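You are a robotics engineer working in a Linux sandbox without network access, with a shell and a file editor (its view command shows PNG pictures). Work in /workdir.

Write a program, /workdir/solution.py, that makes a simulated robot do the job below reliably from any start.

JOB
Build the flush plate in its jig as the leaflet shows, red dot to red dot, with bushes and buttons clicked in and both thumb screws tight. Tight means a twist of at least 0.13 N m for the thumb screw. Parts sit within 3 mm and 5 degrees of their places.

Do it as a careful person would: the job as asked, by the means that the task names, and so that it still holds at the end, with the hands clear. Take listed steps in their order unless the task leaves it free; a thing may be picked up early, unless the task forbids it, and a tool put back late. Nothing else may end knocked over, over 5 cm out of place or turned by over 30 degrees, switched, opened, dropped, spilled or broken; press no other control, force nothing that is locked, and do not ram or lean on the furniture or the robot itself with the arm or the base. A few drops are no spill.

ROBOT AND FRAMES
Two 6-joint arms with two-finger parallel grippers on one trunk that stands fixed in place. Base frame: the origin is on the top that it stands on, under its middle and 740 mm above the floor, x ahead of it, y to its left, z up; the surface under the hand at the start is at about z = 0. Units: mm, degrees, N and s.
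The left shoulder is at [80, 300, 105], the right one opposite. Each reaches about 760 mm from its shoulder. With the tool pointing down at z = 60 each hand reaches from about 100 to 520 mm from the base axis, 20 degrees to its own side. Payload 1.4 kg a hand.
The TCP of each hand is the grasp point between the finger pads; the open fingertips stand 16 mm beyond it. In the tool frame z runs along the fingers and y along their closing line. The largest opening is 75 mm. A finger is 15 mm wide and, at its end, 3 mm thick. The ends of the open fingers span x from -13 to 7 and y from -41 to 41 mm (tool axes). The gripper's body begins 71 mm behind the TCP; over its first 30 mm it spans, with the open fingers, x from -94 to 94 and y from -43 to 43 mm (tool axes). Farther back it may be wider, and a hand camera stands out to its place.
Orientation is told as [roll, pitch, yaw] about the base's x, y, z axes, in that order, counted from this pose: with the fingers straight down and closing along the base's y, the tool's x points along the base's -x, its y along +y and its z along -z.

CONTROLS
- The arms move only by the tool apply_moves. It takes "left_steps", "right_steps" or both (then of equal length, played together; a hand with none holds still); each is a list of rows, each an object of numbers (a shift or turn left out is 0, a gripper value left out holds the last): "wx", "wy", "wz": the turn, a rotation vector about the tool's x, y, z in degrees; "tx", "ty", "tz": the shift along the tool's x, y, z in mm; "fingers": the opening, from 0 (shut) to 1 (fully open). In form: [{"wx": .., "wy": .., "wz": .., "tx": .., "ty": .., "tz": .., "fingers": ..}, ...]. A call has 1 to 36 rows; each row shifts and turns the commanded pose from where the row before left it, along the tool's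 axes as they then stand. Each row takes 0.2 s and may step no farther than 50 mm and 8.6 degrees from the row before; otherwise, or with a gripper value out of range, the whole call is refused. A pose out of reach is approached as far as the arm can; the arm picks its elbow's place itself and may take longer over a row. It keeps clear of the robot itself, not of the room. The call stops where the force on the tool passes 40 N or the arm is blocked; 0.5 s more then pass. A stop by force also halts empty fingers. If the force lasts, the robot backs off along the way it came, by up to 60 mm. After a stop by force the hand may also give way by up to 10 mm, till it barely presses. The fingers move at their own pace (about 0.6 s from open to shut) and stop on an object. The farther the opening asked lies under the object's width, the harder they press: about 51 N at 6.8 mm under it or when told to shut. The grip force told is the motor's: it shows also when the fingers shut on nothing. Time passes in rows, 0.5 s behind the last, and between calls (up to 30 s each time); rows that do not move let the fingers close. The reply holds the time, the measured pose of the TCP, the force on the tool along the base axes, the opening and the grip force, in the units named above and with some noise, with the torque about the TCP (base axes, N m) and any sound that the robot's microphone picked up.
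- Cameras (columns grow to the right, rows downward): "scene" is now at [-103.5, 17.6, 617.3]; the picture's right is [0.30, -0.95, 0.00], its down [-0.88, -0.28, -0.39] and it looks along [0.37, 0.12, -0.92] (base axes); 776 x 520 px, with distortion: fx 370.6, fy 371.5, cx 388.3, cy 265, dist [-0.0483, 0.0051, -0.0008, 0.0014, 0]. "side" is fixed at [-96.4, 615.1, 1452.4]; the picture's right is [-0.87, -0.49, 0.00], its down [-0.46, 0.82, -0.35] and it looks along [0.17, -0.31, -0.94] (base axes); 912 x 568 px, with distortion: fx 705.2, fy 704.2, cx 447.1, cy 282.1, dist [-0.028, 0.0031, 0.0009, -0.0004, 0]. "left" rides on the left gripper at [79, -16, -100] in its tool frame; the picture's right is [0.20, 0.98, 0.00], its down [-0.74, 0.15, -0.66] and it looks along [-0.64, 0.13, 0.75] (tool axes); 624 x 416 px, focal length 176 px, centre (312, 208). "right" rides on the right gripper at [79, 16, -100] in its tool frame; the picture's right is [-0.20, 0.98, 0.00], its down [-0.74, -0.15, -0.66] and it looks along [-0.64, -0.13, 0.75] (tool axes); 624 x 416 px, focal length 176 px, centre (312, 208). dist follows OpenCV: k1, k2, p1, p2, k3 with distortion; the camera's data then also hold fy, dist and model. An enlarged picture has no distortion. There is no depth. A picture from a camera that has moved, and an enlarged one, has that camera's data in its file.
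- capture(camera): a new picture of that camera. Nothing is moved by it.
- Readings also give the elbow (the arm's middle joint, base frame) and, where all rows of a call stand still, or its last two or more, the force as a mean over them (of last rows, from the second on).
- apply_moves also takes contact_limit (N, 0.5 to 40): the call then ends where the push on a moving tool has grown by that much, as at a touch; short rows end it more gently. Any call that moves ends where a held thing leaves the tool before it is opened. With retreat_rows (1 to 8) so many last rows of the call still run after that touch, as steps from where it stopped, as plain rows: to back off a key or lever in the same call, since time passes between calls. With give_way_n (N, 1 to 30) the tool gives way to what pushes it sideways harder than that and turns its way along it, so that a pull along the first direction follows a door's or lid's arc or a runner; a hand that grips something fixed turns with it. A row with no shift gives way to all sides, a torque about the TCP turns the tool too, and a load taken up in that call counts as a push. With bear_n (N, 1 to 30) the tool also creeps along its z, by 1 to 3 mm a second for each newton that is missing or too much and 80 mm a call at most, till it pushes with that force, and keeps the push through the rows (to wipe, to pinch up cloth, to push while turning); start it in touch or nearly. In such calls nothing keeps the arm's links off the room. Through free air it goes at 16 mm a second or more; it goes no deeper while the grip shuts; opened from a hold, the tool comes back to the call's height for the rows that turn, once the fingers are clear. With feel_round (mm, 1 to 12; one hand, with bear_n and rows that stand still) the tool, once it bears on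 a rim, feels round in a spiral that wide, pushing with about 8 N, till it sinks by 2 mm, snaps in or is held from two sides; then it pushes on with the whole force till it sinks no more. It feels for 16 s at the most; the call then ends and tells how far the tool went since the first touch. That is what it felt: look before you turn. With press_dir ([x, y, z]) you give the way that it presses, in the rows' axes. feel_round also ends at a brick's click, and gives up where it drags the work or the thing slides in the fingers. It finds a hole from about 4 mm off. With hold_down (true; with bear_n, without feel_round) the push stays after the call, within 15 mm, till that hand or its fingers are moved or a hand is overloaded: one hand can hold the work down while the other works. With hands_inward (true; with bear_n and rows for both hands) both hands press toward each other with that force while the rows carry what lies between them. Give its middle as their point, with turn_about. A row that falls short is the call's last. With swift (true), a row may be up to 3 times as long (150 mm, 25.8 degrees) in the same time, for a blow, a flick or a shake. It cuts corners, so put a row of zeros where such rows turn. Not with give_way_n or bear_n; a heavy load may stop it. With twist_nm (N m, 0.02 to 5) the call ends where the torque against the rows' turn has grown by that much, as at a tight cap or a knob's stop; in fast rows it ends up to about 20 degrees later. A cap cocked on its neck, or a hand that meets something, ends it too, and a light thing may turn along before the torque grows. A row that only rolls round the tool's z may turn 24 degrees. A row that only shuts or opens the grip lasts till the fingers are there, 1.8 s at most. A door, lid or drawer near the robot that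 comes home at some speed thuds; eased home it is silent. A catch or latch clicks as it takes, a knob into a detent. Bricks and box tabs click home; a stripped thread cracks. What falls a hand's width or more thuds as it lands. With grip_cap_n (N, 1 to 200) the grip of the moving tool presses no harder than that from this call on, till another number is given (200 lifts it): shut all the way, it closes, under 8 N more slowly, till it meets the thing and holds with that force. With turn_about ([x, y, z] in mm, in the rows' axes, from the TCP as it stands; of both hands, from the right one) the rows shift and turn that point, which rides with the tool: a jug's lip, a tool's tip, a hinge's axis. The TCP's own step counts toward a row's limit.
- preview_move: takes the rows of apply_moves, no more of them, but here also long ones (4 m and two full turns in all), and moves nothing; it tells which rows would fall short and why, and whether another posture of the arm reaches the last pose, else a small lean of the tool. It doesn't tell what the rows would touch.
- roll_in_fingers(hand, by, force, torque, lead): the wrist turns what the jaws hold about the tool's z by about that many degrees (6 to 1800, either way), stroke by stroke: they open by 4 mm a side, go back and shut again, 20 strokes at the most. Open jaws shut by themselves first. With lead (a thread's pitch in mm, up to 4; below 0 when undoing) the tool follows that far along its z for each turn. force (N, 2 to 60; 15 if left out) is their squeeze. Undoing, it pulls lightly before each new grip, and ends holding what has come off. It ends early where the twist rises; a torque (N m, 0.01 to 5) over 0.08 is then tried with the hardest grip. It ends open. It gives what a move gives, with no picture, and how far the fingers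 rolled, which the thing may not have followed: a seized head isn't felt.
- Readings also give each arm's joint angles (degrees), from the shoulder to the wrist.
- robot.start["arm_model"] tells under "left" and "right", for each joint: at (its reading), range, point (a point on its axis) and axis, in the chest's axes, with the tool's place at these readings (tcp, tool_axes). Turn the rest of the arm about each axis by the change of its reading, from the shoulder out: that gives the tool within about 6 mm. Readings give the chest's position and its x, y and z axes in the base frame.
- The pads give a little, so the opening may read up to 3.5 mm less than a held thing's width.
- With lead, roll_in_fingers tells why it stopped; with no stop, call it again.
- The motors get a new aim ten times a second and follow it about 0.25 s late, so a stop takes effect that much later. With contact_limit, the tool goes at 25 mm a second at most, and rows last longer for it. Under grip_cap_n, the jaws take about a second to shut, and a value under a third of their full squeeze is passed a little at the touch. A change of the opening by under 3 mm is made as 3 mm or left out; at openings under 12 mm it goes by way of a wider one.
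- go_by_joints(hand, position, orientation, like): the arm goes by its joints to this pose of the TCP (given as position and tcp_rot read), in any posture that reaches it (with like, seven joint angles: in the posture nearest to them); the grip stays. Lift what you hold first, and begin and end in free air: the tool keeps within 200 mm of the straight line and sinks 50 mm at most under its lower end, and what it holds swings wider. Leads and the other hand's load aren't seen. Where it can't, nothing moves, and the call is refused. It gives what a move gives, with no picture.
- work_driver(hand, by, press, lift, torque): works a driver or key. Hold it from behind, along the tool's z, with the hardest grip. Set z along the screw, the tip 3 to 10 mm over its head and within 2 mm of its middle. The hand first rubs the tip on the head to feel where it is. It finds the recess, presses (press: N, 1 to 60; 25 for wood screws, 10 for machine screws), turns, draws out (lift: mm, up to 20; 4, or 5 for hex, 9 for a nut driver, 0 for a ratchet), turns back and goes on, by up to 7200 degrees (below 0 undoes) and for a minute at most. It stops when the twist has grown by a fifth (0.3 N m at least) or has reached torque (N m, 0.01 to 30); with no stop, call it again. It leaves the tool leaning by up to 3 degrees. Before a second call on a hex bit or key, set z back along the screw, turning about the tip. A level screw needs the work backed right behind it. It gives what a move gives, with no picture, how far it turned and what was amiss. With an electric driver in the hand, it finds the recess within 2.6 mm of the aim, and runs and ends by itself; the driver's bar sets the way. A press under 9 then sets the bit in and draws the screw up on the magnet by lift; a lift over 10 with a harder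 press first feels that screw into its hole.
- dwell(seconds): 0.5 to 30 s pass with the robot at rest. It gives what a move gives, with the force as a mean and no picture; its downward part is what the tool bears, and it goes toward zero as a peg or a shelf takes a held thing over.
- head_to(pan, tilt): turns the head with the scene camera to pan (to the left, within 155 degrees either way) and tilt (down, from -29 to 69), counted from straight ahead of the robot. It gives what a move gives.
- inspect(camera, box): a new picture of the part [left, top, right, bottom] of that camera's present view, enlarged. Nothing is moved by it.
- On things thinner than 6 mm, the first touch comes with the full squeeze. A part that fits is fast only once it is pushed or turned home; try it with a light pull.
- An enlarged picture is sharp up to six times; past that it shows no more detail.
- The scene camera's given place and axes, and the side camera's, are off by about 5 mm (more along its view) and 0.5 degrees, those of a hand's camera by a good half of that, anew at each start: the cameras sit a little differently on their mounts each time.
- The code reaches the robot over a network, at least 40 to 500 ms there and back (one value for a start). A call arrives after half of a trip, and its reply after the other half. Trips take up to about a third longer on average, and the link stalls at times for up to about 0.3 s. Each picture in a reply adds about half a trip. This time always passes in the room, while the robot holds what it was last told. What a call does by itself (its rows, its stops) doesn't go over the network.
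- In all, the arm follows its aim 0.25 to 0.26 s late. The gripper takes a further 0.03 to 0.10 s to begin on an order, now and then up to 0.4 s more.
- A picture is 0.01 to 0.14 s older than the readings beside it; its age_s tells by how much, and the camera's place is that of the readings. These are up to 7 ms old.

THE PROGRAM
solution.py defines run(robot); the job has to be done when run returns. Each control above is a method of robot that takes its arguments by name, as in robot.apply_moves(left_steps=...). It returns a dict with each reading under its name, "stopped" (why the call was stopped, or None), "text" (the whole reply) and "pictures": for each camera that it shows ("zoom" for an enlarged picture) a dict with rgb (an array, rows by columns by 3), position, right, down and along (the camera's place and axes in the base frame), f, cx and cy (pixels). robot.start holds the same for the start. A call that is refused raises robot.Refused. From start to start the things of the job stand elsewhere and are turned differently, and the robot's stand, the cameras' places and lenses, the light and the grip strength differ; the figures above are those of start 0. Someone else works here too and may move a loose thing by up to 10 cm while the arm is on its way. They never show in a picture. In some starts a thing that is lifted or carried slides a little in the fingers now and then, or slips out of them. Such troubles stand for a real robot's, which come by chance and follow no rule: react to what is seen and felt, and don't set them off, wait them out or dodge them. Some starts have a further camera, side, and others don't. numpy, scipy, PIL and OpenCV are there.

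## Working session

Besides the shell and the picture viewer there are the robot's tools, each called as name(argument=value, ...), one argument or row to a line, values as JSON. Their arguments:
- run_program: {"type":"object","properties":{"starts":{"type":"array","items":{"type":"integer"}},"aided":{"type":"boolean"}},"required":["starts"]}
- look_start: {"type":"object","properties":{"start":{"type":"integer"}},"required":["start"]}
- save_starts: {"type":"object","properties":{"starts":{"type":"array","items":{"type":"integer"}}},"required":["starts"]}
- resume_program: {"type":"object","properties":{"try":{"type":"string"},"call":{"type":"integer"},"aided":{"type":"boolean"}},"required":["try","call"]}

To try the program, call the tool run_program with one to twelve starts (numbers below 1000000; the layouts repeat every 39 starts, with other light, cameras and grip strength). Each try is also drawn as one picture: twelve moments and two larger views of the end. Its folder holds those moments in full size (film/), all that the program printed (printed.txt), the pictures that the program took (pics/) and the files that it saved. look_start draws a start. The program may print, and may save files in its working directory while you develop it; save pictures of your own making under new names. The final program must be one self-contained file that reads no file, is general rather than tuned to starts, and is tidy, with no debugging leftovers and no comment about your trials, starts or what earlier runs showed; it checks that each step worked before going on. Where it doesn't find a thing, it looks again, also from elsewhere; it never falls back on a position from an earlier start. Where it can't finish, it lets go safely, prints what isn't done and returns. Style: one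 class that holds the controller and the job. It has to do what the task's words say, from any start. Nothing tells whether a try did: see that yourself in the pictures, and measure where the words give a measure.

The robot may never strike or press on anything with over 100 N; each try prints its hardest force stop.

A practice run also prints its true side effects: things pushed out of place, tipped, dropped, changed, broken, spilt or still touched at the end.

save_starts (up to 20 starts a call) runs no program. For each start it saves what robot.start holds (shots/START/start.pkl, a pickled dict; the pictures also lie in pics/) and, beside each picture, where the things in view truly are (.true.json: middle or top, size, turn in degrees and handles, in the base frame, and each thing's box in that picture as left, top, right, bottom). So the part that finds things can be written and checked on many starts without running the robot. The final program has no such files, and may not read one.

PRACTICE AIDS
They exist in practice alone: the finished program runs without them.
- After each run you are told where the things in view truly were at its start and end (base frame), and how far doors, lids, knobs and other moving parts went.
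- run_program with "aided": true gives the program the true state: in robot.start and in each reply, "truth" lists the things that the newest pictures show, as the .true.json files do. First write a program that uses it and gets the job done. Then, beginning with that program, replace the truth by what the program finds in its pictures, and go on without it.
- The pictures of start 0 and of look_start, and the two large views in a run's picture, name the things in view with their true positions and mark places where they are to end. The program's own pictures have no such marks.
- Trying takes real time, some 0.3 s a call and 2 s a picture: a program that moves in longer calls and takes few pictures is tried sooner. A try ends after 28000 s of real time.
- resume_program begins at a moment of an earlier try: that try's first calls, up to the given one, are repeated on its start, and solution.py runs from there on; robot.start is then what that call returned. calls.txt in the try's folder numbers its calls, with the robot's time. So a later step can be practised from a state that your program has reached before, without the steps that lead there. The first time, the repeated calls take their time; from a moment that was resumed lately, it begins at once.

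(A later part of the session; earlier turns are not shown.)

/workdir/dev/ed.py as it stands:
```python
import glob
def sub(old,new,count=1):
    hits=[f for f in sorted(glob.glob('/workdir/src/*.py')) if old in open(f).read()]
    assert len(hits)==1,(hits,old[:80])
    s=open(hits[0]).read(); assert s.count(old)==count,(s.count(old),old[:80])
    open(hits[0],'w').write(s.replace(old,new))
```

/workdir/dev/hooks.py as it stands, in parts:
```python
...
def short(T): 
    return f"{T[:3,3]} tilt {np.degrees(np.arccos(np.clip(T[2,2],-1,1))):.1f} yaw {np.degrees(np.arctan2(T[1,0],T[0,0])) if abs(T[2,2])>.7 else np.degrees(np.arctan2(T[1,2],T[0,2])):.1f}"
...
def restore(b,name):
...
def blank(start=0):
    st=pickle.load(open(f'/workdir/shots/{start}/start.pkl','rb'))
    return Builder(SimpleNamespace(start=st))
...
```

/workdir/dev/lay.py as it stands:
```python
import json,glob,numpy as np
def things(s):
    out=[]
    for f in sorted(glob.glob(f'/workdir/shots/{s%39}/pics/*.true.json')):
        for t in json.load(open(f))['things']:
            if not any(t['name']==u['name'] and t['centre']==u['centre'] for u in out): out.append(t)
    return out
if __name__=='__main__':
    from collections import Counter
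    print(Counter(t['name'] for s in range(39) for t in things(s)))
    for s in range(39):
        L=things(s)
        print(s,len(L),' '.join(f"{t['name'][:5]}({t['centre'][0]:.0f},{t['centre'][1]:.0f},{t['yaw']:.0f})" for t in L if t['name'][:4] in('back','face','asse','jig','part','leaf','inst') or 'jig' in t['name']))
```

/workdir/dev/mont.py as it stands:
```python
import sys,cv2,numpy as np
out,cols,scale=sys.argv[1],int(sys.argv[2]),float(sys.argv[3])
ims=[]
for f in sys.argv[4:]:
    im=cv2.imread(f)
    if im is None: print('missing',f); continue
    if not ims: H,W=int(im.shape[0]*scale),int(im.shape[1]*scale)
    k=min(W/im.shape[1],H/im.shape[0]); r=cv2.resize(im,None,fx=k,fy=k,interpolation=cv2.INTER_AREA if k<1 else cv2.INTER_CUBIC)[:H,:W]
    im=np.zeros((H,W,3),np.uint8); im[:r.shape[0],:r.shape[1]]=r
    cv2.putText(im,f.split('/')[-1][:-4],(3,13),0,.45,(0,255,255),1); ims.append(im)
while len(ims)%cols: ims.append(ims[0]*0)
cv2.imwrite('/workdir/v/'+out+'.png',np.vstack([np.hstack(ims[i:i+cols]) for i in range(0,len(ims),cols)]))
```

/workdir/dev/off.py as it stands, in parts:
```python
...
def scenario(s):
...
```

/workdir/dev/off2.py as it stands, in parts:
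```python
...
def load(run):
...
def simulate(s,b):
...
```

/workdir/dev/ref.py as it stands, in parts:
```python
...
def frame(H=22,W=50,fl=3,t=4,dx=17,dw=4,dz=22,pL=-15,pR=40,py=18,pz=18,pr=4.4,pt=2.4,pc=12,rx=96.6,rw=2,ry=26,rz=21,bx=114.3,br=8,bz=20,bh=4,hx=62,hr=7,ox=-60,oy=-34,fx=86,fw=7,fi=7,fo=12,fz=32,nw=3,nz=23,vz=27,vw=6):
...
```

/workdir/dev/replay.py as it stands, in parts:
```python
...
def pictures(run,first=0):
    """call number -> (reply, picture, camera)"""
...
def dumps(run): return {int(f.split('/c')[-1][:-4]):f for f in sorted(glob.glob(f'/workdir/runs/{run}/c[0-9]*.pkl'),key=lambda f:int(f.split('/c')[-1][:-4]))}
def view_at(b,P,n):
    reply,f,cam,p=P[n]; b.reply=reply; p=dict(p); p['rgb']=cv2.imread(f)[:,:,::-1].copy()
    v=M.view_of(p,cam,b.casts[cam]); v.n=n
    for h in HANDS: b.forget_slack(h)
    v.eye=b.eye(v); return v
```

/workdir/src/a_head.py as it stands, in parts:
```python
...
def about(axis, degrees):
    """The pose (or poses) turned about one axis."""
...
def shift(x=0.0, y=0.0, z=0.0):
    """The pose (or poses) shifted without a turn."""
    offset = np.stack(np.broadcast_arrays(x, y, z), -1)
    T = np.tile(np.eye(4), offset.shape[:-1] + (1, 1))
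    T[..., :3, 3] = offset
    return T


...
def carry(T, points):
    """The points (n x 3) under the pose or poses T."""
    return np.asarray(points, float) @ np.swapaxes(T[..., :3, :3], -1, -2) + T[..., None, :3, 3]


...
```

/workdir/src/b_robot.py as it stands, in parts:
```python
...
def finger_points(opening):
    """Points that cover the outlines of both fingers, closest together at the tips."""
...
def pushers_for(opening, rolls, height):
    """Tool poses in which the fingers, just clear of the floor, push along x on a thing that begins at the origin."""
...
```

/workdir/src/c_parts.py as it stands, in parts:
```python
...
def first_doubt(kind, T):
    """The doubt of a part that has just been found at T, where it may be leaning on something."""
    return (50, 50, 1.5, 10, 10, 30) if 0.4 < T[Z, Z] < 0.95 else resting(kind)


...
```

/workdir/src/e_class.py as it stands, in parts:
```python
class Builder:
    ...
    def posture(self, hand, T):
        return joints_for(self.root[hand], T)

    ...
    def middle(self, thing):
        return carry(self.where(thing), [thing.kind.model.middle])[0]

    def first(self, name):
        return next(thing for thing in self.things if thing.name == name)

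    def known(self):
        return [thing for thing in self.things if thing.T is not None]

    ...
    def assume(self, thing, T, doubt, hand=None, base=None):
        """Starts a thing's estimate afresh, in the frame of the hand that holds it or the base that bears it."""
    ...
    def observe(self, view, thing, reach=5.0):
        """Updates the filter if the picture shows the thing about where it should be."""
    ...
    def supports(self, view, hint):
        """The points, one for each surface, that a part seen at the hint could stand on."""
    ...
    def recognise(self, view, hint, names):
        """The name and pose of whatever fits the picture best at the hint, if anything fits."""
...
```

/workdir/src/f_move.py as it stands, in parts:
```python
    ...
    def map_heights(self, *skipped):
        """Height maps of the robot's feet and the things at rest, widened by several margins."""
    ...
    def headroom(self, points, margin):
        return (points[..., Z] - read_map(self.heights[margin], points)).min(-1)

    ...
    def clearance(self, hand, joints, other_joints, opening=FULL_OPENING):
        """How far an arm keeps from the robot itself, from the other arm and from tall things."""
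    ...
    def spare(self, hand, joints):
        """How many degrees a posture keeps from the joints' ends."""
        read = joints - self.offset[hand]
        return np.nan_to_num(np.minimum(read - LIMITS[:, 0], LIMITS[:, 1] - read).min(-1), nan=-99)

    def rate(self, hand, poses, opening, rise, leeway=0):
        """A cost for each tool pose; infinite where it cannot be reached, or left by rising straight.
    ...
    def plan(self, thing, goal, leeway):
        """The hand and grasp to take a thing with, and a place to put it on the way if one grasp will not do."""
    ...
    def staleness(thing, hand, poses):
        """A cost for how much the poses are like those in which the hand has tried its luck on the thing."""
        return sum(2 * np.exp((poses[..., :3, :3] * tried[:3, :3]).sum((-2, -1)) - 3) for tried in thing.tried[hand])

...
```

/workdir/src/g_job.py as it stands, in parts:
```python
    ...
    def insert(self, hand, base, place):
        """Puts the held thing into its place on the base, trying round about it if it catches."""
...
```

```bash
cd /workdir; cat > tmp/e8.py <<'E'
import sys; sys.path.insert(0,'/workdir/dev')
from ed import sub
sub('''            pushers = pushers_for(opening, rolls, ahead[:, Z].max())
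            rear = ahead[np.abs(ahead[:, Y]) < 10, X].min()
            self.heights = with_it
            for gap in (4, 10, 20):
                starts = way @ shift(rear - gap) @ pushers
                cost = self.rate(hand, starts, opening, 20, 0.7) + self.staleness(thing, hand, starts)
                if cost.min() < np.inf:
                    break
            self.heights, starts, cost = without, starts[cost < np.inf], cost[cost < np.inf]
            for step, gain in zip(steps, gains[n] + extra):
                ends = shift(*(gap + step) * ways[n]) @ starts
''','''            faces = np.sort(ahead[np.abs(ahead[:, Y]) < 10, X])
            touches = shift(faces[np.diff(faces, prepend=-np.inf) > 25, None]) @ pushers_for(opening, rolls, height)
            touches = (way @ touches).reshape(-1, 4, 4)
            self.heights = with_it
            for gap in (4, 10, 20):
                starts = shift(*-gap * ways[n]) @ touches
                cost = self.rate(hand, starts, opening, 20, 0.7) + self.staleness(thing, hand, starts)
                if cost.min() < np.inf:
                    break
            self.heights, starts, cost = without, starts[cost < np.inf], cost[cost < np.inf]
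            for step, gain in zip(steps, gains[n] + extra):
                ends = shift(*(gap + step) * ways[n]) @ starts
''')
sub('''        middle, floor = points.mean(0), max(0.0, round(points[:, Z].min() - 1))
''','''        middle, floor, height = points.mean(0), max(0.0, round(points[:, Z].min() - 1)), np.ptp(points[:, Z])
''')
sub('''        gains[:, :2] = np.inf
''','''        gains[(gains > gains[:, :1] + 1) | (steps < 20)] = np.inf
''')
sub("for step, gain in zip(steps, gains[n] + extra):","for step, gain in zip(steps, gains[n] + extra):")
E
python3 tmp/e8.py; cat > dev/off3.py <<'E'
import sys; sys.path.insert(0,'/workdir/dev')
from off2 import *
for s in map(int,sys.argv[1:]): simulate(s,scenario(s))
E
cd tmp/w; (timeout 560 python3 /workdir/dev/off3.py 22 8 9 15 16 24 > a.txt 2>&1 &  timeout 560 python3 /workdir/dev/off3.py 26 19 29 36 37 2 31 > b.txt 2>&1; wait); cat a.txt b.txt | cut -c1-220
```

```text
WHY 22 plate [714. 393.   7.] tilt 0.0 yaw -117.0 room 236.0  l r=661 spare -4 r r=953 spare -99
  SHOVE plate left 8.5 [662.  319.2  18.9] [-53.9 -77.    0. ] tilt 41 [-2. 56. 52. 37. 24. 45.] 2s
22 [406. 201.] fra:l2 bus:l1 bus:l1 blu:l12l8 gre:l10l5 roc:l1 roc:l4 spr:l0 spr:l0 spr:l0 spr:l0 pla:Sl4 scr:l7l2 scr:l8l4 lar:l5 sma:l2
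WHY 8 blue rod [283.   0.   6.] tilt 81.0 yaw 126.0 room 276.0  l r=374 spare 55 n246 clear 161 tight -5.3 over 43 all 0 r r=374 spare 51 n555 clear 194 tight -9.2 over 41 all 0
  SHOVE blue rod left 1.2 [301.3   1.2  18.6] [-104.    0.    0.] tilt 20 [-53.  23. 101.  44.  16.  51.] 0s
8 [295. 180.] fra:l2 bus:l0 bus:l1 blu:Sl6 gre:r7l4 roc:r6l1 roc:r4 spr:l0 spr:l1 spr:l1 spr:r1 pla:l2 scr:r7l4 scr:l8l4 lar:l2 sma:r2
WHY 9 rocker [   7. -190.    4.] tilt 0.0 yaw 98.0 room 330.0  l r=493 spare 49 n144 clear -3 tight 4.9 over 78 all 0 r r=122 spare 29 n248 clear 2 tight 4.9 over 78 all 0
  SHOVE rocker right 2.6 [  31.2 -174.4   19.3] [-90.8 -24.3   0. ] tilt 16 [109. -16. 143.  65.  11.  88.] 6s
9 [245. 180.] fra:l2 bus:l1 bus:l4 blu:r9 gre:l14l5 roc:r6l1 roc:Sr8l4 spr:l0 spr:l1 spr:r1 spr:r1 pla:l6 scr:r7l5 scr:r7 lar:l1 sma:r2
WHY 15 small button [409.  75.   8.] tilt 0.0 yaw 91.0 room 94.0  l r=415 spare 48 n56 clear 46 tight -8.2 over 63 all 0 r r=512 spare 52 n20 clear 46 tight -9.0 over 62 all 0
  SHOVE small button left 2.9 [408.1 128.4  18.6] [   0. -124.    0.] tilt 20 [-24.  25.  97.  49. -18. -64.] 1s
15 [295. 180.] fra:l2 bus:l1 bus:r1 blu:l7 gre:r7r4 roc:l2 roc:r5 spr:l0 spr:l1 spr:l1 spr:r1 pla:l6 scr:l5 scr:r7r4 lar:l3 sma:Sl2
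WHY 16 blue rod [623. -20.   5.] tilt 80.0 yaw 171.0 room 80.0  l r=648 spare 52 n50 clear 16 tight 3.7 over 26 all 0 r r=629 spare 53 n55 clear 16 tight 3.7 over 27 all 0
  SHOVE blue rod right 6.0 [640.   -4.4  16.6] [-107.4  -62.     0. ] tilt 41 [ 26.  58.  55.  26.  -9. -87.] 2s
16 [295. 230.] fra:l2 bus:l0 bus:r5l1 blu:Sl10 gre:r7l6 roc:l3 roc:l5 spr:l0 spr:l0 spr:l0 spr:l1 pla:l6 scr:l7l4 scr:r9l2 lar:l1 sma:l2
WHY 24 blue rod [136. 281.   6.] tilt 81.0 yaw -96.0 room 420.0  l r=78 spare 25 n582 clear -11 tight 4.7 over 51 all 0 r r=586 spare 67 n99 clear -14 tight 3.4 over 8 all 0
  SHOVE blue rod left 3.7 [131.2 320.7  18.6] [  21.5 -122.1    0. ] tilt 36 [ -2.  -0. 142.  74.  -7. -80.] 3s
24 [295. 280.] fra:l3 bus:l0 bus:l1 blu:Sl6 gre:l6l5 roc:l2 roc:l9l1 spr:l0 spr:l0 spr:l1 spr:l1 pla:l6 scr:r7l2 scr:r7l2 lar:l1 sma:r6
WHY 26 bush [ 593. -742.    9.] tilt 0.0 yaw 60.0 room 132.0  l r=1170 spare -99 r r=692 spare 3 n1 clear 57 tight 9.1 over -27 all 0
  SHOVE bush right 12.5 [ 601.2 -724.6   17.7] [-10.1 -21.8   0. ] tilt 48 [-37.  63.  51.  18.   9.  98.] 3s
WHY 26 bush [ 588. -753.    9.] tilt 0.0 yaw 60.0 room 148.0  l r=1178 spare -99 r r=696 spare -2
  SHOVE bush right 12.6 [ 574.3 -766.6   17.7] [17. 17.  0.] tilt 48 [-46.  68.  42.  22.   1. -89.] 4s
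WHY 26 bush [ 596. -744.    9.] tilt 0.0 yaw 60.0 room 137.0  l r=1174 spare -99 r r=697 spare -5
  SHOVE bush right 12.8 [ 604.7 -727.    17.7] [-10.1 -21.8   0. ] tilt 48 [-37.  65.  48.  20.   9.  98.] 3s
WHY 26 bush [ 591. -755.    9.] tilt 0.0 yaw 60.0 room 148.0  l r=1181 spare -99 r r=700 spare -28
  SHOVE bush right 12.9 [ 601.1 -738.6   17.7] [-12.  -20.8   0. ] tilt 48 [-37.  67.  44.  22.   5.  94.] 4s
WHY 26 bush [ 585. -766.    9.] tilt 0.0 yaw 60.0 room 159.0  l r=1188 spare -99 r r=702 spare -28
  SHOVE bush right 13.1 [ 588.3 -791.9   17.5] [13.8 19.7  0. ] tilt 62 [-46.  71.  44.   3.   0. -67.] 4s
WHY 26 small button [ 476. -659.    8.] tilt 0.0 yaw 46.0 room 131.0  l r=1045 spare -99 r r=549 spare -99
  SHOVE small button right 2.2 [ 500.8 -689.3   18.9] [-60.4  72.    0. ] tilt 41 [-44.  49.  67.  24.   8.  -5.] 2s
26 [ 295. -320.] fra:r3 bus:r1 bus:SSSSS blu:r6 gre:r6 roc:r3 roc:r3 spr:r0 spr:r0 spr:r0 spr:r0 pla:r3 scr:r5 scr:r10r2 lar:r1 sma:Sr2
WHY 19 screw [261. 100.  11.] tilt 90.0 yaw 55.0 room 305.0  l r=284 spare 45 n445 clear 155 tight -40.4 over 43 all 0 r r=448 spare 66 n122 clear 146 tight -39.8 over 45 all 0
19 [295. 230.] fra:l2 bus:l0 bus:l7 blu:r7l4 gre:l9 roc:l4 roc:r4l1 spr:l0 spr:l0 spr:l0 spr:l1 pla:l10l3 scr:l6 scr:FAIL lar:l1 sma:l2
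WHY 29 screw [226. 103.  11.] tilt 90.0 yaw 15.0 room 335.0  l r=258 spare 42 n423 clear 144 tight -10.4 over 58 all 0 r r=436 spare 63 n239 clear 141 tight -11.6 over 60 all 0
  SHOVE screw right 10.6 [181.2 106.6  12.7] [18.4 15.4  0. ] tilt 60 [  82.   17.  146.  -35.  -35. -114.] 11s
WHY 29 screw [235. 111.  11.] tilt 90.0 yaw 15.0 room 325.0  l r=258 spare 43 n409 clear 147 tight -10.4 over 55 all 0 r r=447 spare 64 n190 clear 141 tight -16.0 over 50 all 0
29 [295. 230.] fra:l2 bus:l1 bus:r5l1 blu:l10l6 gre:l1 roc:l3 roc:l10l2 spr:l0 spr:l0 spr:l0 spr:l1 pla:l10 scr:r7l4 scr:SFAIL lar:l1 sma:l2
WHY 36 screw [ 255. -231.   11.] tilt 90.0 yaw 4.0 room 245.0  l r=566 spare 32 n111 clear 64 tight -8.6 over 45 all 0 r r=207 spare 40 n171 clear 93 tight 2.5 over 64 all 0
  SHOVE screw right 0.8 [ 216.9 -230.8   17.3] [44.  0.  0.] tilt 0 [ 19.  -8. 137.  51.  -0. -19.] 5s
36 [245. 230.] fra:l2 bus:l1 bus:r1 blu:r15* gre:r7r6 roc:l3 roc:r2 spr:l0 spr:l0 spr:l1 spr:l1 pla:l2 scr:l5 scr:Sr7r2 lar:l1 sma:l1
WHY 37 green rod [297. 157.   6.] tilt 81.0 yaw -149.0 room 310.0  l r=277 spare 46 n602 clear 165 tight -21.4 over 52 all 0 r r=515 spare 70 n153 clear 116 tight -21.4 over 30 all 0
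37 [245. 280.] fra:l2 bus:l1 bus:l1 blu:l9l6 gre:FAIL roc:l4 roc:l7 spr:l0 spr:l0 spr:l0 spr:l0 pla:l7 scr:l8 scr:r7r3 lar:l1 sma:l1
2 [ 295. -320.] fra:r3 bus:r8 bus? blu:r10l5 gre:r14r4 roc:r2 roc:r4 spr:r0 spr:r0 spr:r0 spr:r0 pla:r7 scr:r7 scr:r9r4 lar:r1 sma:r7r1
31 [295. 280.] fra:l2 bus:l2 bus:l7l1 blu:l9l6 gre:r9l4 roc:r4l1 roc:r5 spr:l0 spr:l0 spr:l0 spr:l1 pla:l6 scr:r7l2 scr:r5 lar:l1 sma:l2
```

```bash
cd /workdir; grep -E "STEP fit bush|PLAN bush|SHOVE|SETBACK|DONE fit bush" runs/040_start143/log.txt | cut -c1-210 | head -30; ls runs | tail -30 | tr '\n' ' '; python3 - <<'E'
import sys; sys.path.insert(0,'/workdir/dev')
from lay import things
for s in (26,):
    print([(u['name'],u['centre']) for u in things(s) if 'bush' in u['name']])
E
```

```text
[ 100  116.4] STEP fit bush
[ 100  116.4] PLAN bush [ 485.6 -514.3    8.1] tilt 0.7 yaw 2.3 right cost 1.2 rise 6 w 18 q [-27.  45.  64.  59.  -7. -30.] tilt 15 
[ 133  145.0] DONE fit bush True [-0.6 -0.1  0.8] tilt 1.1 yaw 1.1
[ 133  145.0] STEP fit bush
[ 133  145.0] SHOVE bush [ 611.1 -724.6    8.1] tilt 0.6 yaw -1.5 right cost 12.0 q [-40.  70.  37.  18.   0. -52.] tilt 55 [ 620.9 -720.2   16.8] -> [ 517.2 -704.3   16.8]
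[ 147  165.9] SHOVED [ 615.  -726.3    8. ] tilt 1.2 yaw 4.6
[ 147  165.9] SHOVE bush [ 615.  -726.3    8. ] tilt 1.2 yaw 4.6 right cost 12.5 q [-36.  68.  42.  24.  16. 104.] tilt 48 [ 627.9 -709.6   15.2] -> [ 547.5 -758.4   15.3]
[ 160  186.9] SHOVED [ 614.4 -726.8    8. ] tilt 0.8 yaw -3.1
[ 160  186.9] SHOVE bush [ 614.4 -726.8    8. ] tilt 0.8 yaw -3.1 right cost 12.5 q [-36.  68.  42.  24.  16. 105.] tilt 48 [ 627.3 -710.2   15.2] -> [ 547.8 -758.5   15.3]
[ 174  205.1] SHOVED [ 615.3 -725.1    8. ] tilt 0.8 yaw -1.4
[ 174  205.1] SHOVE bush [ 615.3 -725.1    8. ] tilt 0.8 yaw -1.4 right cost 12.8 q [-36.  67.  44.  23.  15. 104.] tilt 48 [ 626.9 -706.5   15.2] -> [ 592.3 -731.9   15.2]
[ 188  223.1] SHOVED [ 616.  -724.3    8. ] tilt 0.7 yaw -4.0
[ 188  223.1] SHOVE bush [ 616.  -724.3    8. ] tilt 0.7 yaw -4.0 right cost 12.4 q [-36.  68.  42.  24.  15. 104.] tilt 48 [ 628.9 -707.6   15.2] -> [ 540.  -761.7   15.3]
[ 199  239.8] SHOVED [ 616.8 -724.4    8. ] tilt 0.8 yaw -2.5
[ 199  239.8] SHOVE bush [ 616.8 -724.4    8. ] tilt 0.8 yaw -2.5 right cost 12.5 q [-36.  68.  41.  24.  15. 104.] tilt 48 [ 629.6 -707.7   15.2] -> [ 541.6 -761.2   15.3]
[ 212  256.8] SHOVED [ 616.5 -724.7    8. ] tilt 0.8 yaw -2.3
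[ 212  256.8] SHOVE bush [ 616.5 -724.7    8. ] tilt 0.8 yaw -2.3 right cost 12.8 q [-36.  68.  41.  24.  15. 104.] tilt 48 [ 629.4 -708.    15.2] -> [ 541.4 -761.5   15.3]
[ 225  275.0] SHOVED [ 616.7 -724.1    8.1] tilt 0.8 yaw -1.3
[ 225  275.0] SHOVE bush [ 616.7 -724.1    8.1] tilt 0.8 yaw -1.3 right cost 12.5 q [-36.  68.  41.  24.  15. 104.] tilt 48 [ 629.6 -707.5   15.2] -> [ 541.6 -761.    15.3]
[ 239  292.4] SHOVED [ 617.2 -723.4    8. ] tilt 0.8 yaw -2.0
[ 239  292.4] SHOVE bush [ 617.2 -723.4    8. ] tilt 0.8 yaw -2.0 right cost 12.8 q [-36.  66.  45.  22.  15. 104.] tilt 48 [ 627.3 -702.9   15.2] -> [ 595.  -731.3   15.2]
[ 253  310.0] SHOVED [ 617.  -723.4    8.1] tilt 0.7 yaw -5.1
[ 253  310.0] SHOVE bush [ 617.  -723.4    8.1] tilt 0.7 yaw -5.1 right cost 12.5 q [-36.  68.  42.  24.  15. 104.] tilt 48 [ 629.9 -706.7   15.2] -> [ 541.  -760.8   15.3]
[ 267  327.9] SHOVED [ 617.7 -723.9    8. ] tilt 0.8 yaw -0.8
[ 267  327.9] SHOVE bush [ 617.7 -723.9    8. ] tilt 0.8 yaw -0.8 right cost 12.8 q [-36.  67.  43.  24.  15. 104.] tilt 48 [ 629.3 -705.2   15.2] -> [ 586.6 -736.6   15.2]
[ 281  345.9] SHOVED [ 617.1 -724.1    8. ] tilt 0.6 yaw -2.6
[ 281  345.9] SHOVE bush [ 617.1 -724.1    8. ] tilt 0.6 yaw -2.6 right cost 12.7 q [-36.  68.  41.  24.  15. 104.] tilt 48 [ 630.  -707.4   15.2] -> [ 542.  -761.    15.3]
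[ 293  362.2] SHOVED [ 616.5 -725.5    8.1] tilt 0.8 yaw -2.9
[ 293  362.2] SETBACK put in a bush : the bush cannot be got hold of
[ 297  366.1] STEP fit bush
038_start4 038_start5 039_start100 039_start102 039_start104 039_start107 039_start109 039_start114 039_start115 039_start86 039_start87 039_start93 039_start94 039_start97 040_start118 040_start119 040_start120 040_start123 040_start126 040_start132 040_start136 040_start139 040_start141 040_start143 040_start150 040_start154 041_start0 041_start1 041_start4 041_start5 [('guide bush', [473.0, -527.0, 9.0]), ('guide bush', [593.0, -742.0, 9.0])]
```

```bash
cd /workdir; grep -E "STEP fit bush|PLAN bush|SHOVE|SETBACK|DONE fit bush" runs/040_start143/log.txt | cut -c1-200 | tail -n +31 | tail -14; sed -n '/^\[ 133/,/^\[ 147/p' runs/040_start143/log.txt | cut -c1-170 | grep -v "see r \(jig\|rack\)" | tail -16
```

```text
[ 818 1101.9] SHOVED [ 583.1 -762.1    8. ] tilt 0.9 yaw 4.2
[ 818 1101.9] SHOVE bush [ 583.1 -762.1    8. ] tilt 0.9 yaw 4.2 right cost 10.9 q [ -43.   71.   38.   23.   -6. -109.] tilt 49 [ 596.8 -770.1   16. ] -> [ 524.9 -712.6   15.8]
[ 835 1130.9] SHOVED [ 520.  -706.4    8. ] tilt 0.9 yaw 0.0
[ 835 1130.9] PLAN bush [ 520.  -706.4    8. ] tilt 0.9 yaw 0.0 right cost 6.5 rise 6 w 18 q [-38.  53.  59.  26. -15. -16.] tilt 44 
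[ 882 1184.5] DONE fit bush False [-0.4 -0.6  1. ] tilt 0.8 yaw 1.7
[1220 1551.8] SETBACK put in a screw : no grasp takes the screw to its place
[1477 2063.1] SHOVE small button [ 491.5 -648.7   -0.2] tilt 0.2 yaw 46.9 right cost 2.9 q [-37.  57.  49.  47. -15. -75.] tilt 31 [ 532.6 -661.4   19.1] -> [ 429.2 -615.8   19. ]
[1487 2083.5] SHOVED [ 495.5 -648.5   -0.2] tilt 0.7 yaw 46.8
[1487 2083.5] SHOVE small button [ 495.5 -648.5   -0.2] tilt 0.7 yaw 46.8 right cost 3.4 q [-31.  53.  57.  33. -18. -23.] tilt 40 [ 547.7 -633.9   18.5] -> [ 452.2 -644.2   18.5]
[1500 2106.4] SHOVED [ 422.5 -668.4   -0.2] tilt 0.5 yaw 36.9
[1500 2106.4] SHOVE small button [ 422.5 -668.4   -0.2] tilt 0.5 yaw 36.9 right cost 2.5 q [-50.  53.  52.  55.  13.  61.] tilt 23 [ 407.9 -720.6   19.3] -> [ 427.2 -596.1   19.4]
[1513 2125.9] SHOVED [ 423.1 -670.9   -0.2] tilt 0.3 yaw 37.4
[1513 2125.9] SHOVE small button [ 423.1 -670.9   -0.2] tilt 0.3 yaw 37.4 right cost 2.3 q [-44.  52.  56.  43.  -8. -14.] tilt 30 [ 453.3 -697.5   19. ] -> [ 415.1 -660.8   19. ]
[1527 2150.7] SHOVED [ 396.1 -642.3   -0.2] tilt 0.6 yaw 37.6
[ 133  145.0] STEP fit bush
[ 133  145.0] SHOVE bush [ 611.1 -724.6    8.1] tilt 0.6 yaw -1.5 right cost 12.0 q [-40.  70.  37.  18.   0. -52.] tilt 55 [ 620.9 -720.2   16.8] -> [ 517.2 -704.3   16.
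[ 134  145.0]   apply r 21  f=75 -> [ 597.8 -736.    64.5] F [-6.3  6.9 -0.7] w 75.0 0.0  
[ 135  151.3] see r frame  NO sup 0.00 seen 0.00 chi 0.0 d [0. 0. 0. 0. 0. 0.] [ 304.3 -312.4   17.3] tilt 0.2 yaw -88.7
[ 136  151.3] see r bush  OK sup 0.71 seen 1.00 chi 8.0 d [ 8.2 -0.7  5.6  0.  -0.7  1.7] [ 613.9 -727.1    8. ] tilt 0.9 yaw -0.1
[ 137  151.3]   apply r 1 {'grip_cap_n': 15} f=0 -> [ 598.8 -737.1   60. ] F [-0.7  0.8  0.4] w 0.0 0.0  
[ 138  156.8]   apply r 5   -> [ 607.2 -735.5   49.7] F [ 6.7 -6.6  0.2] w 0.0 0.0  
[ 139  158.3]   apply r 1   -> [ 606.5 -734.    41. ] F [-0.5  0.4  0.7] w 0.0 0.0  
[ 140  159.1]   apply r 1   -> [ 610.  -735.1   47.8] F [-8.1  6.3  0. ] w 0.0 0.0  
[ 141  159.8]   apply r 1   -> [ 607.4 -734.1   40.5] F [ 7.3 -6.8  0.1] w 0.0 0.1  
[ 142  160.7]   apply r 1   -> [ 608.9 -733.4   40.7] F [-2.6  2.4 -0.4] w 0.0 0.1  
[ 143  161.4]   apply r 7 {'contact_limit': 12}  -> [ 609.2 -734.1   41.7] F [ 8.1 -8.   0.1] w 0.0 0.1 stopped in row 2 (right hand): the force on the tool changed by as
[ 144  162.5]   apply r 8   -> [ 609.2 -734.6  104.8] F [ 1.6 -0.7 -0.5] w 0.0 0.0  
[ 145  164.7]   apply r 1  f=75 -> [ 609.4 -734.8  110.3] F [ 0.8 -0.7  1.3] w 74.9 0.0  
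[ 146  165.9] see r frame  NO sup 0.00 seen 0.00 chi 0.0 d [0. 0. 0. 0. 0. 0.] [ 304.4 -312.5   17.3] tilt 0.2 yaw -88.7
[ 147  165.9] recognise 147 [ 616. -728.] bush -> bush [ 615.  -726.4    8. ] tilt 1.1 yaw 4.6 bush:0.85(0.89,1) bush:0.69(0.78,-1) bush:0.67(0.88,0)
```

```bash
cd /workdir/tmp/w; cat > s3.py <<'E'
import sys; sys.path.insert(0,'/workdir/dev')
from off2 import *
b=scenario(26); h='right'
G=np.array(list(product(range(-80,1,2),range(-40,41,4),range(0,360,10))))
R=about(Y,G[:,0])@about(X,G[:,1])@DOWN@about(Z,G[:,2])
for opening in (0,8):
  pts=carry(R,finger_points(opening)); low=pts[np.arange(len(R)),pts[...,2].argmin(1)]
  for z in (3,6,10,18):
    out=[]
    for r in range(660,780,5):
        T=shift(60+r-low[:,0],-300-low[:,1],z-low[:,2])@R
        q=b.posture(h,T); sp=b.spare(h,q); over=carry(T,b.bodies[h])[...,2].min(1)
        ok=(sp>0)&(over>0)
        if ok.any(): i=np.flatnonzero(ok)[np.minimum(sp,over)[ok].argmax()]; out=(r,G[i],q[i].round(),sp[i].round(1),over[i].round(1),round(np.degrees(np.arccos(-T[i,2,2]))))
    print(opening,z,out)
E
python3 s3.py
```

```text
0 3 (760, array([-62, -12,  90]), array([ -1.,  80.,  29.,   9., -11., -89.]), np.float64(1.4), np.float64(1.1), 63)
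0 6 (765, array([-64, -12,  90]), array([ -1.,  81.,  28.,   7., -11., -90.]), np.float64(0.4), np.float64(0.8), 65)
0 10 (765, array([-66,  -8,  90]), array([ -2.,  79.,  32.,   2.,  -6., -89.]), np.float64(4.3), np.float64(2.0), 66)
0 18 (775, array([-70, -16,  90]), array([  0.,  81.,  31.,  -2., -16., -90.]), np.float64(3.0), np.float64(2.8), 71)
8 3 (760, array([-62, -20, 100]), array([   1.,   79.,   33.,    7.,  -21., -101.]), np.float64(4.5), np.float64(2.4), 64)
8 6 (765, array([-66,  -8,  90]), array([ -2.,  81.,  30.,   3.,  -6., -89.]), np.float64(1.9), np.float64(1.7), 66)
8 10 (770, array([-68,  12, 270]), array([ 1., 81., 31.,  1., 11., 90.]), np.float64(2.5), np.float64(2.1), 69)
8 18 (775, array([-72, -12,  90]), array([ -1.,  81.,  33.,  -6., -11., -90.]), np.float64(5.0), np.float64(3.8), 72)
```

```bash
cd /workdir/tmp/w; cat > s4.py <<'E'
import sys; sys.path.insert(0,'/workdir/dev')
from off2 import *
s,b=load('040_start143'); h='right'
t=max((t for t in b.known() if t.name=='bush'),key=lambda t:t.T[0,3]); print(short(t.T))
print([(u.name,b.middle(u).round()) for u in b.known() if norm(b.middle(u)-b.middle(t))<260])
b.map_heights(); m=b.middle(t); rad=np.degrees(np.arctan2(*(BASE[h]-m)[1::-1]))
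for d in range(-60,61,15):
  for opening,rolls,_ in PUSHERS:
    way=shift(*m[:2])@about(Z,rad+d); P=way@shift(-9-4)@pushers_for(opening,rolls,18)
    q=b.posture(h,np.stack([P,shift(z=20)@P])); sp=b.spare(h,q).min(0); ok=sp>-.1
    txt=f'{d} {opening} reach {ok.sum()}'
    if ok.any():
        P,q=P[ok],q[0,ok]; cl=b.clearance(h,q,b.rest['left'],opening); ti=b.headroom(carry(P,finger_points(opening)),1); ov=b.headroom(carry(P,b.bodies[h]),10); ov0=carry(P,b.bodies[h])[...,2].min(1)
        txt+=f' clear {(cl>2.2).sum()} tight {(ti>-.25).sum()} over {(ov>-.6).sum()} max {ov.max():.0f} table {(ov0>0).sum()} rate {np.isfinite(b.rate(h,P,opening,20,.7)).sum()}'
    print(txt)
E
python3 s4.py
```

```text
[ 606.2 -729.5    8.1] tilt 0.6 yaw -1.9
[('bush', array([ 606., -730.,    9.])), ('bush', array([ 483., -517.,    9.])), ('rocker', array([ 387., -621.,    4.])), ('small button', array([ 488., -649.,    8.]))]
-60 8 reach 1 clear 1 tight 1 over 0 max -8 table 0 rate 0
-60 0 reach 2 clear 2 tight 2 over 0 max -23 table 0 rate 0
-45 8 reach 0
-45 0 reach 1 clear 1 tight 1 over 0 max -23 table 0 rate 0
-30 8 reach 0
-30 0 reach 0
-15 8 reach 0
-15 0 reach 0
0 8 reach 0
0 0 reach 0
15 8 reach 0
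15 0 reach 0
30 8 reach 0
30 0 reach 0
45 8 reach 0
45 0 reach 1 clear 0 tight 1 over 0 max -3 table 0 rate 0
60 8 reach 1 clear 1 tight 1 over 0 max -42 table 0 rate 0
60 0 reach 2 clear 0 tight 2 over 0 max -3 table 0 rate 0
```

```bash
cd /workdir; cat > tmp/e9.py <<'E'
import sys; sys.path.insert(0,'/workdir/dev')
from ed import sub
sub('''def pushers_for(opening, rolls, height):
    """Tool poses in which the fingers, just clear of the floor, push along x on a thing that begins at the origin."""
''','''def pushers_for(opening, rolls, lift, height):
    """Tool poses in which the fingers, so far off the floor, push along x on a thing that begins at the origin."""
''')
sub('product(range(-60, 61, 10), range(-60, 61, 12), rolls)','product(range(-60, 61, 6), range(-60, 61, 10), rolls)')
sub('max(height - 3, 4), points','max(height - lift, 4), points')
sub('-(low + high)[:, Y] / 2, 3 - lowest)','-(low + high)[:, Y] / 2, lift - lowest)')
sub('''# Pushing with the edges of both fingers or with the back of one: the opening, the tool's rolls and a cost.
PUSHERS = ((8, (0, 180), 0), (0, (90, 270), 0.5))
''','''# Pushing with the edges of both fingers or with the back of one: the opening, the tool's rolls,
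# the share of the thing's height that the finger tips keep over the floor, and a cost.
PUSHERS = ((8, (0, 180), 0, 0), (0, (90, 270), 0, 0.5), (0, (90, 270), 0.6, 1.5))
''')
sub('(opening, rolls, extra) in product','(opening, rolls, share, extra) in product')
sub('''            touches = shift(faces[np.diff(faces, prepend=-np.inf) > 25, None]) @ pushers_for(opening, rolls, height)
            touches = (way @ touches).reshape(-1, 4, 4)
''','''            pushers = pushers_for(opening, rolls, max(share * height, 3), height)
            touches = (way @ shift(faces[np.diff(faces, prepend=-np.inf) > 25, None]) @ pushers).reshape(-1, 4, 4)
''')
sub('cost = self.rate(hand, starts, opening, 20, 0.7) +','cost = self.rate(hand, starts, opening, 6, 0.7) +')
E
python3 tmp/e9.py; cd tmp/w; (timeout 560 python3 /workdir/dev/off3.py 26 > a.txt 2>&1 &  timeout 560 python3 /workdir/dev/off2.py 040_start143 > b.txt 2>&1; wait); cat a.txt b.txt | cut -c1-220
```

```text
WHY 26 bush [ 593. -742.    9.] tilt 0.0 yaw 60.0 room 132.0  l r=1170 spare -99 r r=692 spare 3 n1 clear 57 tight 9.1 over -27 all 0
  SHOVE bush right 11.3 [ 604.6 -750.2   22.9] [-88.3  32.1   0. ] tilt 49 [-37.  69.  39.  22.   2. 101.] 5s
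WHY 26 small button [ 476. -659.    8.] tilt 0.0 yaw 46.0 room 131.0  l r=1045 spare -99 r r=549 spare -99
  SHOVE small button right 1.7 [ 500.7 -689.6   19.1] [-66.8  79.7   0. ] tilt 37 [-44.  53.  58.  33.   6.  -5.] 1s
26 [ 295. -320.] fra:r3 bus:r1 bus:Sr8 blu:r6 gre:r6 roc:r3 roc:r3 spr:r0 spr:r0 spr:r0 spr:r0 pla:r3 scr:r5 scr:r10r2 lar:r1 sma:Sr1
WHY 143 bush [ 606. -730.    9.] tilt 0.6 yaw -1.9 room 117.0  l r=1165 spare -99 r r=695 spare 24 n8 clear 47 tight 11.0 over -26 all 0
  SHOVE bush right 11.5 [ 619.1 -739.4   21.6] [-88.8  30.8   0. ] tilt 54 [-38.  67.  47.  14.  15. 102.] 4s
WHY 143 screw [ 315. -570.   11.] tilt 90.5 yaw 36.1 room 260.0  l r=907 spare -99 r r=372 spare 45 n424 clear 197 tight -22.5 over 48 all 0
WHY 143 small button [ 488. -649.    8.] tilt 0.2 yaw 46.6 room 110.0  l r=1041 spare -99 r r=552 spare -99
  SHOVE small button right 2.0 [ 506.4 -689.1   19.1] [-49.7 102.6   0. ] tilt 37 [-41.  53.  58.  33.  -4. -18.] 1s
26 [ 302. -314.] fra:r3 bus:r1 bus:Sr6 blu:r7 gre:r6 roc:r1 roc:r3 spr:r0 spr:r0 spr:r0 spr:r0 pla:r3 scr:r5 scr:FAIL lar:r1 sma:Sr2
```

```bash
cd /workdir/tmp/w; cat > s5.py <<'E'
import sys; sys.path.insert(0,'/workdir/dev')
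from replay import *
from lay import things
run='040_start150'
print([(u['centre'],u['tilt'],u['yaw']) for u in things(33) if 'green' in u['name']])
D=dumps(run); P=pictures(run); print(list(D))
for n,hint in ((336,(224,218,8)),(377,(216,220,8))):
    b=blank(33); restore(b,D[max(k for k in D if k<n)])
    t=b.first('green rod'); t.T=None
    b.reply=P[n][0]; v=view_at(b,P,n)
    print(b.supports(v,np.array(hint,float)))
    name,T=b.recognise(v,np.array(hint,float),('green rod',)); print(name,short(T),[(round(m,2),round(a,2),round(z,2)) for m,_,a,z in sorted(N['merits'])[::-1][:5]])
    b.assume(t,T,first_doubt(t.kind,T)); print(b.observe(v,t),short(t.T),b.middle(t),N['fit'].support)
    cv2.imwrite(f'e{n}.png',v.im)
    goal=b.frame.T@shift(62,0,14); p=b.plan(t,goal,0); print(p.cost,p.hand,p.stop is None)
E
python3 s5.py;  python3 /workdir/dev/mont.py m 2 1 e336.png e377.png
```

```text
[([209.0, 207.0, 15.0], 36, 162.0)]
[47, 70, 110, 331, 373]
[array([208.4, 212.5,  26. ])]
green rod [203.3 211.9  24.9] tilt 76.6 yaw 34.1 [(np.float64(0.63), 0.67, np.float64(0.17)), (np.float64(0.56), 0.58, np.float64(0.17))]
True [208.8 208.5  24.9] tilt 74.6 yaw 34.8 [202.  203.8  22.6] 0.5656447921150644
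8.694775033497615 left False
[array([216., 220.,   8.]), array([208.6, 212.6,  26. ])]
green rod [210.6 210.9  24.9] tilt 81.4 yaw 47.0 [(np.float64(0.63), 0.78, np.float64(0.17)), (np.float64(0.62), 0.73, np.float64(0.17)), (np.float64(0.56), 0.36, np.float64(0.82)), (np.float64(0.56), 0.35, np.float64(0.82)), (np.float64(0.55), 0.36, np.float64(0.57))]
True [210.5 210.8  24.9] tilt 82.8 yaw 46.9 [204.7 204.6  23.8] 0.498068959910898
7.457157572920842 left False
```

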